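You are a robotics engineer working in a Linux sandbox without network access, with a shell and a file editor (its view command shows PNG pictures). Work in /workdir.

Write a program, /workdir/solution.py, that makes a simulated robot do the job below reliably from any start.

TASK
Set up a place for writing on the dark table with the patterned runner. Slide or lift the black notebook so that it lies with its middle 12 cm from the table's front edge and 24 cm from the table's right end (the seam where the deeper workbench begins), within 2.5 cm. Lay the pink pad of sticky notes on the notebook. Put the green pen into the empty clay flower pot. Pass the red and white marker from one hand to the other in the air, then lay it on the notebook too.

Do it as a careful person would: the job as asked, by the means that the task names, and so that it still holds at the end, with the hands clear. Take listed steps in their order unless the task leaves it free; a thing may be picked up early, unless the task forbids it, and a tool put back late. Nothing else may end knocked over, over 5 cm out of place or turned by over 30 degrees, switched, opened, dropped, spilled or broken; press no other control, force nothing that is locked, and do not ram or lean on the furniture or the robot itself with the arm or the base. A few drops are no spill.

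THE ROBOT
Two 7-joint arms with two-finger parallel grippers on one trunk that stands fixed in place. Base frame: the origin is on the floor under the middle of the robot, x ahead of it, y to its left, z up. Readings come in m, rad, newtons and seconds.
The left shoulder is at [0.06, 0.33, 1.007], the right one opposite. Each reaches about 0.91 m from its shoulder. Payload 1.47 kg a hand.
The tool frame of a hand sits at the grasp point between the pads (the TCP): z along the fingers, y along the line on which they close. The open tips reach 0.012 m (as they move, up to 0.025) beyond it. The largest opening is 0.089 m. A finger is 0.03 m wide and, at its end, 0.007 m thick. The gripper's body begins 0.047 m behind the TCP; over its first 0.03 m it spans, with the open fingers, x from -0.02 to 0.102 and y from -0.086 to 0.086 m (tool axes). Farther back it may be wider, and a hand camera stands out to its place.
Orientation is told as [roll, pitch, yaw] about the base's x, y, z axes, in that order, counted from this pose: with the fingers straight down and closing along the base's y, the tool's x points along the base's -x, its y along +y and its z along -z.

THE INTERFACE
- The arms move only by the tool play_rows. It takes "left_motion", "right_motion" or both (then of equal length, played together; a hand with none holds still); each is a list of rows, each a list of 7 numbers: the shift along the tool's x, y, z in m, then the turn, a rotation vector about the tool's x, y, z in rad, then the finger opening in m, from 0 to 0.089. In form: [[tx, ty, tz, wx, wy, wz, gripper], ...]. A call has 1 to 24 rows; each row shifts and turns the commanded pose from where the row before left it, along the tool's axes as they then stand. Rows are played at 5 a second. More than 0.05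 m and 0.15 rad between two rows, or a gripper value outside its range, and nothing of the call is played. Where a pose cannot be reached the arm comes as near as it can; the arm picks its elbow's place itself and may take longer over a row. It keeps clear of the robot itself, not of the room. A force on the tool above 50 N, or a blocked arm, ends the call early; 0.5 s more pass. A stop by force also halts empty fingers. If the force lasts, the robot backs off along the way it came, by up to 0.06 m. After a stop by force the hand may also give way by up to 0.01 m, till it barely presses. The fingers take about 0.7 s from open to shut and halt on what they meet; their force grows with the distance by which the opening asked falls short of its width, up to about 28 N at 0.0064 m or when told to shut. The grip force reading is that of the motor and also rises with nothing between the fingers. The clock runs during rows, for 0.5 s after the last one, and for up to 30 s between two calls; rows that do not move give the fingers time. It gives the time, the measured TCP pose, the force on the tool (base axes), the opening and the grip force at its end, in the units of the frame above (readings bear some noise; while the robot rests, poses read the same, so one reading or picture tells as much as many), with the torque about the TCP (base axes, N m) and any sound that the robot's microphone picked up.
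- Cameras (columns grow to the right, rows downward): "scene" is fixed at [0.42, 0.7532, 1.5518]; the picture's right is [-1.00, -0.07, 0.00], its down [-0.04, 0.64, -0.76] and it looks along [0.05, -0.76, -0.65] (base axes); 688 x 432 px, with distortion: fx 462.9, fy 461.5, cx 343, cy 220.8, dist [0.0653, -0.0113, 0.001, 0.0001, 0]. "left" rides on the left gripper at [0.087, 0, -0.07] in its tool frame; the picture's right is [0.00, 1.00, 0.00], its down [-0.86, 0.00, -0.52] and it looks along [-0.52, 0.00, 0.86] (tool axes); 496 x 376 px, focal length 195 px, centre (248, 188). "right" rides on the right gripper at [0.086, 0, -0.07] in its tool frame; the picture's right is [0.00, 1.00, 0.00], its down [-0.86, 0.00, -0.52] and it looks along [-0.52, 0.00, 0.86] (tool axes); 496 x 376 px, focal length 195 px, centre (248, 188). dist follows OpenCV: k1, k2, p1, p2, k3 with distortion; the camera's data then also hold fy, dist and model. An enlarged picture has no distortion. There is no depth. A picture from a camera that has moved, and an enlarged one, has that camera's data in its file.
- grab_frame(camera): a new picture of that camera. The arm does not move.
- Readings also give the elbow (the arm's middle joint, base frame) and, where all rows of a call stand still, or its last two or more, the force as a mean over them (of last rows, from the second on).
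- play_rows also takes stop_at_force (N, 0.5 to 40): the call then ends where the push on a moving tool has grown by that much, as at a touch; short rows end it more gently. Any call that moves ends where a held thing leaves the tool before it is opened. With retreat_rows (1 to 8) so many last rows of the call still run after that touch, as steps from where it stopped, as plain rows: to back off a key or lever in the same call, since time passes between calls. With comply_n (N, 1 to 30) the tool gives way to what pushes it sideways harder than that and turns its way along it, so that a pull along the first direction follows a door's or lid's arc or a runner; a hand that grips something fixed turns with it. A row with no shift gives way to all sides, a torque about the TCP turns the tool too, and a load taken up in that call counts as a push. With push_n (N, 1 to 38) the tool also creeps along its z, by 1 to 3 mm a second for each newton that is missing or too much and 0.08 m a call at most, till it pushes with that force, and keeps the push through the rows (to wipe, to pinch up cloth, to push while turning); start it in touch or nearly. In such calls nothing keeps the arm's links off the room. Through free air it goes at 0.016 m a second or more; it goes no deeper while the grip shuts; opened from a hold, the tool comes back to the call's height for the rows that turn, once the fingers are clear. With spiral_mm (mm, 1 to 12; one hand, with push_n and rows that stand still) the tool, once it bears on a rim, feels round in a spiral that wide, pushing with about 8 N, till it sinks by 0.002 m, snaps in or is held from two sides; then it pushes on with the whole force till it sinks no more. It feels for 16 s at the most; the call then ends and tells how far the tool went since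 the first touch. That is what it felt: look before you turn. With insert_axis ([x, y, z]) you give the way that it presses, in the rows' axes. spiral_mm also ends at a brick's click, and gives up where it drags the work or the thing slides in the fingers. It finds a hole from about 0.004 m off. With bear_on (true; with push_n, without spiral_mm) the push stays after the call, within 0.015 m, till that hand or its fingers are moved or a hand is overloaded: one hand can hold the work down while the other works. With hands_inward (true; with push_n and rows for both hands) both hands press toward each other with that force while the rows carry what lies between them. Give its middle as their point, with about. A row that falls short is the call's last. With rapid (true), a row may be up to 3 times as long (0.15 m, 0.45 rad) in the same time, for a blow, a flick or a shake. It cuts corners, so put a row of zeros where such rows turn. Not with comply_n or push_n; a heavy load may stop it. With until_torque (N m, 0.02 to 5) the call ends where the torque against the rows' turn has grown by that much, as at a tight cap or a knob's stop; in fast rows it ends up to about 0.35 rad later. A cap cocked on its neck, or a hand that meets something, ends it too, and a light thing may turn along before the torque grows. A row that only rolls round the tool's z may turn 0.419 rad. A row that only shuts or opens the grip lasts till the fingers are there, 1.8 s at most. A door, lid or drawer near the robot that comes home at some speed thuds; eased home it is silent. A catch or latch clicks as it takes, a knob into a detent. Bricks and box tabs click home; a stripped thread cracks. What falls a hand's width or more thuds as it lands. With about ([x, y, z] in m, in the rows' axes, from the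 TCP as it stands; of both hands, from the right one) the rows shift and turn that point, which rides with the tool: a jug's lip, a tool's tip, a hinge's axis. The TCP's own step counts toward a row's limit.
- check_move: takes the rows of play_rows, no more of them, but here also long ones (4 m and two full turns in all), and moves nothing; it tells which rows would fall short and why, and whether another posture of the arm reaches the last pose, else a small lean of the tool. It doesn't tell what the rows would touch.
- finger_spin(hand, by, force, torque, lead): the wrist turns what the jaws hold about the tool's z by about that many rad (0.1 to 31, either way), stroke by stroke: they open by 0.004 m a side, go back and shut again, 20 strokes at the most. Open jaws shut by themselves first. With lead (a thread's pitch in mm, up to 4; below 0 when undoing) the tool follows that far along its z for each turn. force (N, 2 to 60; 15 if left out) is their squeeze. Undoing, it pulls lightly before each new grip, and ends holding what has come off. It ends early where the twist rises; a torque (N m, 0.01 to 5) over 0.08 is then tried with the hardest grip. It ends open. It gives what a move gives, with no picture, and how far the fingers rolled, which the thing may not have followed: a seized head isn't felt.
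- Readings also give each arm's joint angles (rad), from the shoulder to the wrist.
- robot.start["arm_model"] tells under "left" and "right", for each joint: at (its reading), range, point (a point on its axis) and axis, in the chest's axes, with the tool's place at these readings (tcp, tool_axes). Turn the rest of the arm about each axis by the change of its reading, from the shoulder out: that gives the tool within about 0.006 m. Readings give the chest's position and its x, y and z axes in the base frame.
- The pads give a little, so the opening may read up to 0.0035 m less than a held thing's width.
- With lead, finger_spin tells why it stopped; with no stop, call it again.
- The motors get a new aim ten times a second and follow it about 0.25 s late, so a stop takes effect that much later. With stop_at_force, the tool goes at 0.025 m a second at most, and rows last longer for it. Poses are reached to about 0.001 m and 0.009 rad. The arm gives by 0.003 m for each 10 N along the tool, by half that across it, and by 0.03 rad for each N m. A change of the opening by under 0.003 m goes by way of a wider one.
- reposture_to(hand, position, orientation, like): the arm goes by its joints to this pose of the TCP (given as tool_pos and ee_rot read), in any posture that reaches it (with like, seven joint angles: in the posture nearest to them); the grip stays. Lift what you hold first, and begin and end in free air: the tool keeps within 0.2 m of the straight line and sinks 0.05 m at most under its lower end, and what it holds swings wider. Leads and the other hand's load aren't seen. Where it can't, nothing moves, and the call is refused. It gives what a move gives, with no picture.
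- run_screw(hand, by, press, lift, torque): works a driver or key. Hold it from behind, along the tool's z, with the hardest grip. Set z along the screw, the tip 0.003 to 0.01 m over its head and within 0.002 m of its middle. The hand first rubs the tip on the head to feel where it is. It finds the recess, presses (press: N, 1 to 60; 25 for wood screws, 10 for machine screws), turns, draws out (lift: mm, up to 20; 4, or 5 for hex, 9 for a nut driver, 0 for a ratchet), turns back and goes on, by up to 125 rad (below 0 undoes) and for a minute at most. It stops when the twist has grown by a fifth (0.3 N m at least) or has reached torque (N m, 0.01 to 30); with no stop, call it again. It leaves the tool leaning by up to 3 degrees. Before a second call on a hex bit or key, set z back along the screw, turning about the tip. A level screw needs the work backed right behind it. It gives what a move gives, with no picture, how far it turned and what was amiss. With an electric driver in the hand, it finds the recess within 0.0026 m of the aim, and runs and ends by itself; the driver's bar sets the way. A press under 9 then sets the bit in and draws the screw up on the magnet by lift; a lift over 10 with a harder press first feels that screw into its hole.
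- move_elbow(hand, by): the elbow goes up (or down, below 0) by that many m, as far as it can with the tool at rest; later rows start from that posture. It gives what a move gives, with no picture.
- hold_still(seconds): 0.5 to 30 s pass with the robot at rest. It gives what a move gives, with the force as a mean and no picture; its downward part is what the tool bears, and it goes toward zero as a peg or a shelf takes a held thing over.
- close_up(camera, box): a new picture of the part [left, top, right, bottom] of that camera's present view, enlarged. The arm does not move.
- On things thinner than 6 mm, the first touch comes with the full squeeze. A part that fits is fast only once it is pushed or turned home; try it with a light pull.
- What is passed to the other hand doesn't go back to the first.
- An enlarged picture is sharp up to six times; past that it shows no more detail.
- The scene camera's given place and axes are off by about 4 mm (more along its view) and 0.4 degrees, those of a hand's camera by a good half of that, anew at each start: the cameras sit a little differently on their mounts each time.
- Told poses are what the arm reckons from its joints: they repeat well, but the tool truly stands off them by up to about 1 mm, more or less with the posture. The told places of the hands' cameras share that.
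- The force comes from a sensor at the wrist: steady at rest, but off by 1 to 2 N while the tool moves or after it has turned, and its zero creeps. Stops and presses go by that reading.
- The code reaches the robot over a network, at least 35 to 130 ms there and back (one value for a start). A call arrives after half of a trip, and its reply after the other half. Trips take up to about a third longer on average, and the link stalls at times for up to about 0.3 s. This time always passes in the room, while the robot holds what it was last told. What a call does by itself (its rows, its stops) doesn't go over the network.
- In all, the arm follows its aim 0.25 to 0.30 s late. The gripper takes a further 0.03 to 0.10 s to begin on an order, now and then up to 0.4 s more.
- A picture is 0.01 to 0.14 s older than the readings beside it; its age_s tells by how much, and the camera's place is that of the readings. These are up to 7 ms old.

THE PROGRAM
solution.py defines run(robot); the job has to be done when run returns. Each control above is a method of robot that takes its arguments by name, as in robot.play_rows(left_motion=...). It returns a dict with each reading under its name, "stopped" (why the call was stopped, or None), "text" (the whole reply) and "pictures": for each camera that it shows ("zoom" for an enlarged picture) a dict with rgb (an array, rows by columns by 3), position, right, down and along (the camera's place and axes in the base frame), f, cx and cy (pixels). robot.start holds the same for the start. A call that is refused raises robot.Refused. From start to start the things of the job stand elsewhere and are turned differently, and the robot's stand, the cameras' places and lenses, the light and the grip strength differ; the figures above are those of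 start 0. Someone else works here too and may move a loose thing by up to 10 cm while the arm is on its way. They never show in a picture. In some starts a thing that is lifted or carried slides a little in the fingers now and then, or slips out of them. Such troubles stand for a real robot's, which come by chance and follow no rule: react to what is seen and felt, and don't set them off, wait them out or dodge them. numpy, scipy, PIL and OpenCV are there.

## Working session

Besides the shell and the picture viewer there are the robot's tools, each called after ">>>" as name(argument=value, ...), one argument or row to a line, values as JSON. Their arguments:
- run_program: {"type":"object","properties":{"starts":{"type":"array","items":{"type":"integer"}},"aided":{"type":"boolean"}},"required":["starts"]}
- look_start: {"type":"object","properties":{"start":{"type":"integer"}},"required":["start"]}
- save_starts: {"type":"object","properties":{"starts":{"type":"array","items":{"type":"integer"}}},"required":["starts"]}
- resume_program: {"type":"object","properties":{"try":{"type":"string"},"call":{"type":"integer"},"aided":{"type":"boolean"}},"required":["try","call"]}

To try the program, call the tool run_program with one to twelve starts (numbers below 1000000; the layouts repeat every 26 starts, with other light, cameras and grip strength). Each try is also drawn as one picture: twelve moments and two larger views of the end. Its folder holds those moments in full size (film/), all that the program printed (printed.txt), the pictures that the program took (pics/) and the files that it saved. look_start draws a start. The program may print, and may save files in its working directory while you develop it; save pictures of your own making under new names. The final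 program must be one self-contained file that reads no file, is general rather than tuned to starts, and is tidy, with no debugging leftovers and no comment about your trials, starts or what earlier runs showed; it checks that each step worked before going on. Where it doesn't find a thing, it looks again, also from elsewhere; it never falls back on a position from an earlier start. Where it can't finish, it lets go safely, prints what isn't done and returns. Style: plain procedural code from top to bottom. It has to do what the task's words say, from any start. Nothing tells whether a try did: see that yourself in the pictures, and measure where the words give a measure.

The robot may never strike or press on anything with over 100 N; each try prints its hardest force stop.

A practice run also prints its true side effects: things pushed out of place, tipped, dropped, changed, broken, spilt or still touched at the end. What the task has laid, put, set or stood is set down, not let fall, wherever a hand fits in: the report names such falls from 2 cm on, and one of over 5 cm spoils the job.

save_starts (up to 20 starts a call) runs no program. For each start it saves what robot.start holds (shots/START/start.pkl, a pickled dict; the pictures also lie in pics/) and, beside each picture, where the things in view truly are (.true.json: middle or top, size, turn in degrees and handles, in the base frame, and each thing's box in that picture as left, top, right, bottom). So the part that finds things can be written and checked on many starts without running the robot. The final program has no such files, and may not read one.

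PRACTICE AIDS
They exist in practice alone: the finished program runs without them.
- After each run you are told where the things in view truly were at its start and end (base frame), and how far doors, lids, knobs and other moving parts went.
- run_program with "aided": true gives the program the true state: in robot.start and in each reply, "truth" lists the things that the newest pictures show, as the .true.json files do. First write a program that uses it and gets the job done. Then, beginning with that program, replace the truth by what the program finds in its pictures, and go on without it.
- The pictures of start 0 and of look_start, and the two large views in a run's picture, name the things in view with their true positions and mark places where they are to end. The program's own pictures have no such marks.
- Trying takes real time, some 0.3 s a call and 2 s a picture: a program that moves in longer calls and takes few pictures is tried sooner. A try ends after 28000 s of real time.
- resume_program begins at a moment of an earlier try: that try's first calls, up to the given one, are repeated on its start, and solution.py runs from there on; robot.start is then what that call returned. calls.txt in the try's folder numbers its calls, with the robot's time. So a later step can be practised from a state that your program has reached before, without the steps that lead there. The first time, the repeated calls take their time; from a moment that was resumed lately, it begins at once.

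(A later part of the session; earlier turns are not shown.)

View /tmp/m208.png

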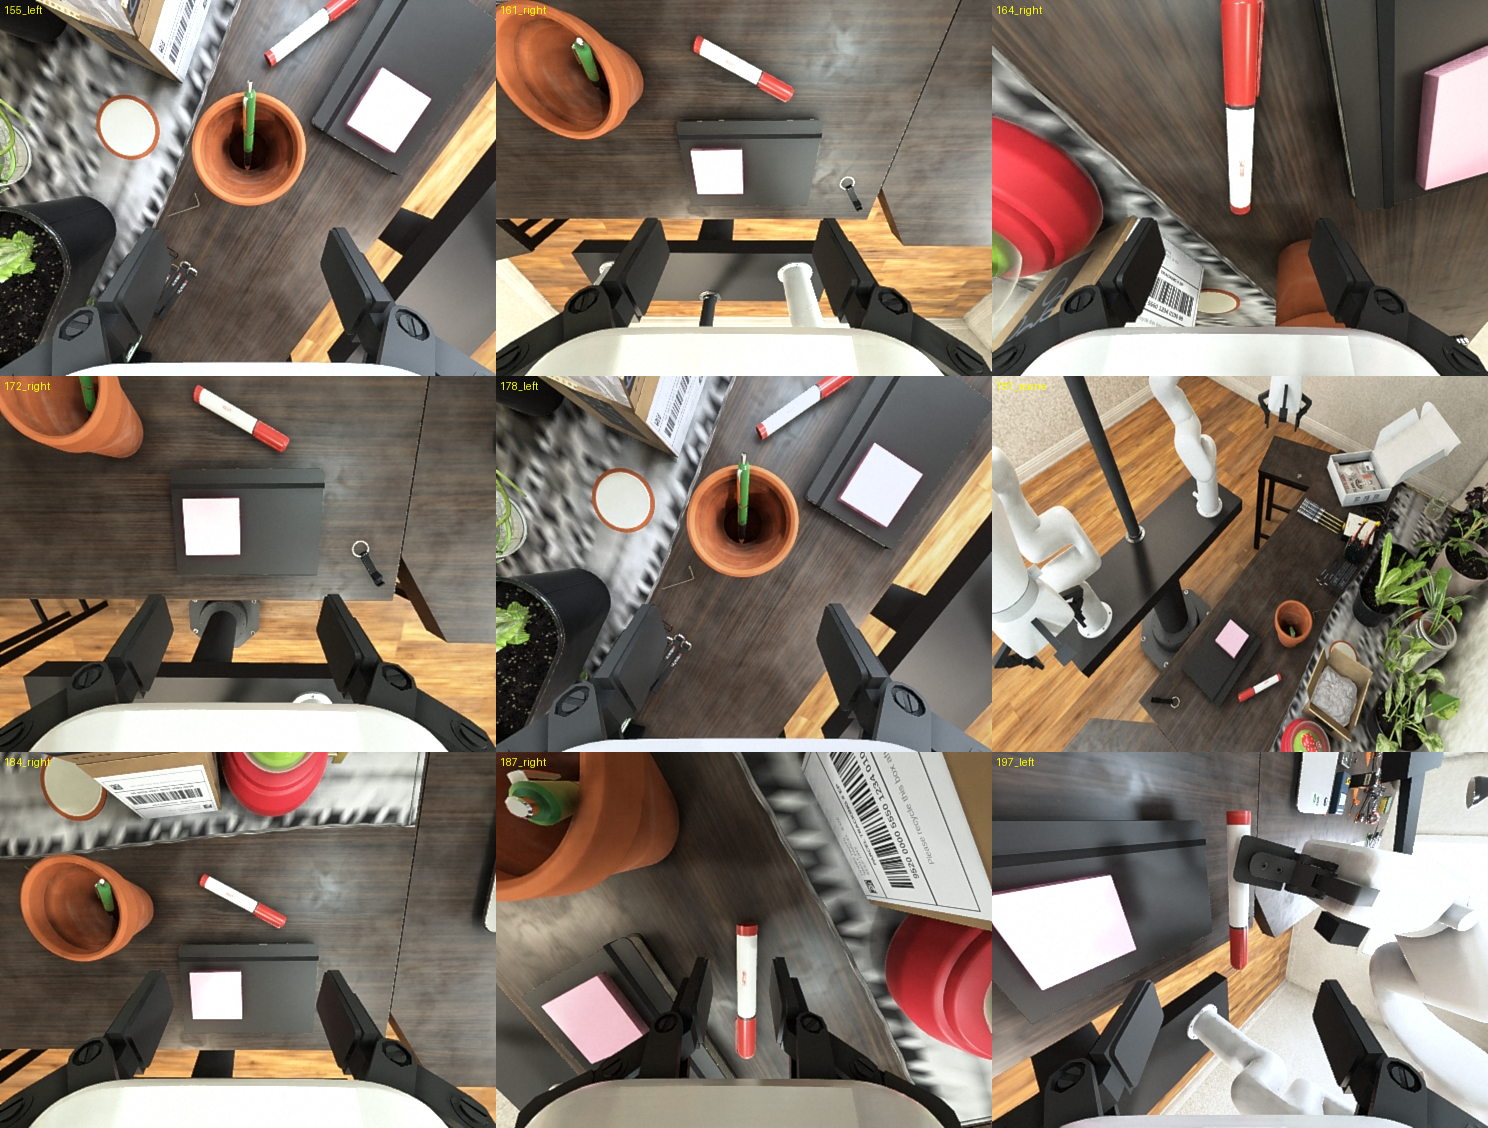

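```bash
cd /workdir && ls runs/015_start200/pics/*.png | xargs -n1 basename | head -24 | tr '\n' ' '; echo; ls runs/015_start211/pics/*.png | xargs -n1 basename | tr '\n' ' '; python3 -c "
from PIL import Image, ImageDraw
import glob,os
rows=[]
for s in (200,211):
    fs=sorted(glob.glob(f'runs/015_start{s}/pics/*_scene.png'))
    rows.append(fs[-2:])
W,H=688,432
im=Image.new('RGB',(W*2,H*2))
for r,fs in enumerate(rows):
    for c,f in enumerate(fs):
        a=Image.open(f).convert('RGB').resize((W,H))
        ImageDraw.Draw(a).text((4,4),f,fill=(255,0,0))
        im.paste(a,(c*W,r*H))
im.save('/tmp/moved.png')
"; python3 -m py_compile solution.py && echo compiles; grep -n "open(\|truth\|imwrite\|\.save(" solution.py
```

```text
000_left.png 000_right.png 000_scene.png 006_right.png 009_right.png 013_right.png 016_right.png 022_left.png 026_left.png 029_left.png 033_left.png 040_right.png 047_right.png 059_right.png 065_right.png 074_right.png 079_right.png 084_right.png 087_right.png 092_right.png 101_right.png 105_right.png 111_left.png 114_left.png 
000_left.png 000_right.png 000_scene.png 006_right.png 009_right.png 013_right.png 016_right.png 022_left.png 026_left.png 029_left.png 033_left.png 040_right.png 046_right.png 057_right.png 063_right.png 075_right.png 078_right.png 085_left.png 088_left.png 107_right.png 111_right.png 117_left.png 120_left.png 126_right.png 129_right.png 135_left.png 138_left.png 152_right.png 158_right.png 171_right.png 175_right.png 178_right.png 181_right.png 191_left.png 212_right.png 216_right.png compilesxargs: basename: terminated by signal 13
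```

View /tmp/moved.png

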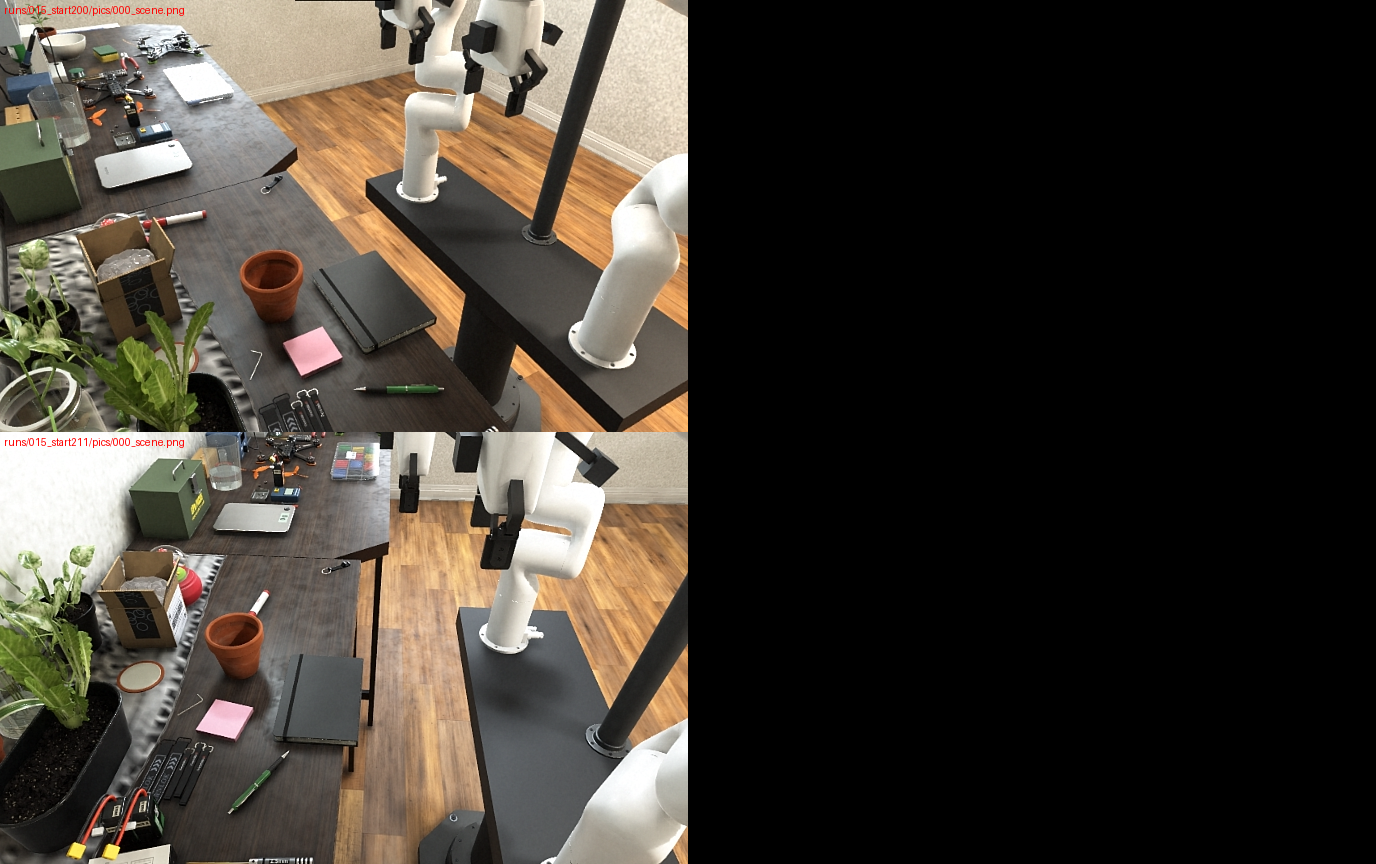

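```bash
cd /workdir && python3 -c "
from PIL import Image, ImageDraw
sets=[(200,['013_right','040_right','047_right','059_right']),(211,['026_left','117_left','120_left','135_left'])]
W,H=420,318
im=Image.new('RGB',(W*4,H*2))
for r,(s,ns) in enumerate(sets):
    for c,n in enumerate(ns):
        a=Image.open(f'runs/015_start{s}/pics/{n}.png').convert('RGB').resize((W,H))
        ImageDraw.Draw(a).text((4,4),f'{s} {n}',fill=(255,255,0))
        im.paste(a,(c*W,r*H))
im.save('/tmp/moved2.png')
"; rm -rf __pycache__/solution*
```

```text
(no output)
```

View /tmp/moved2.png

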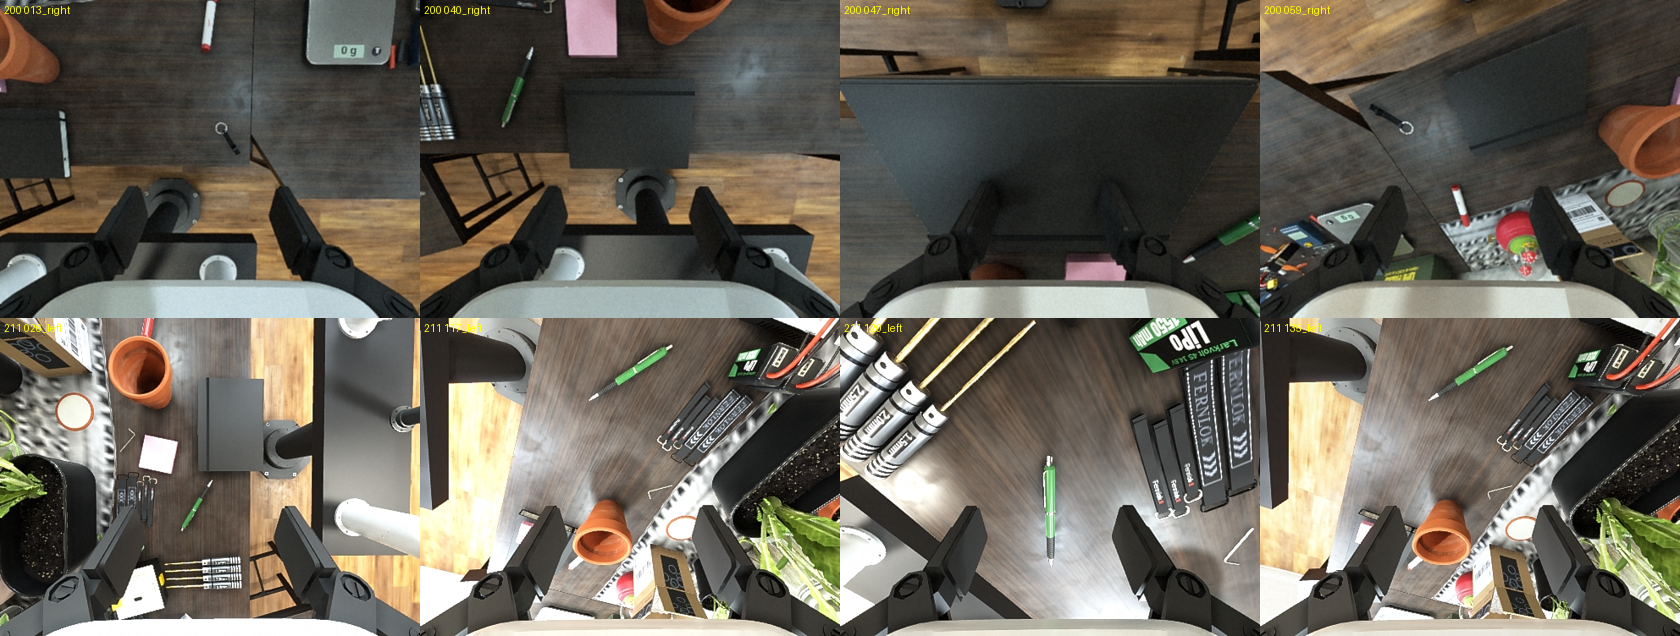

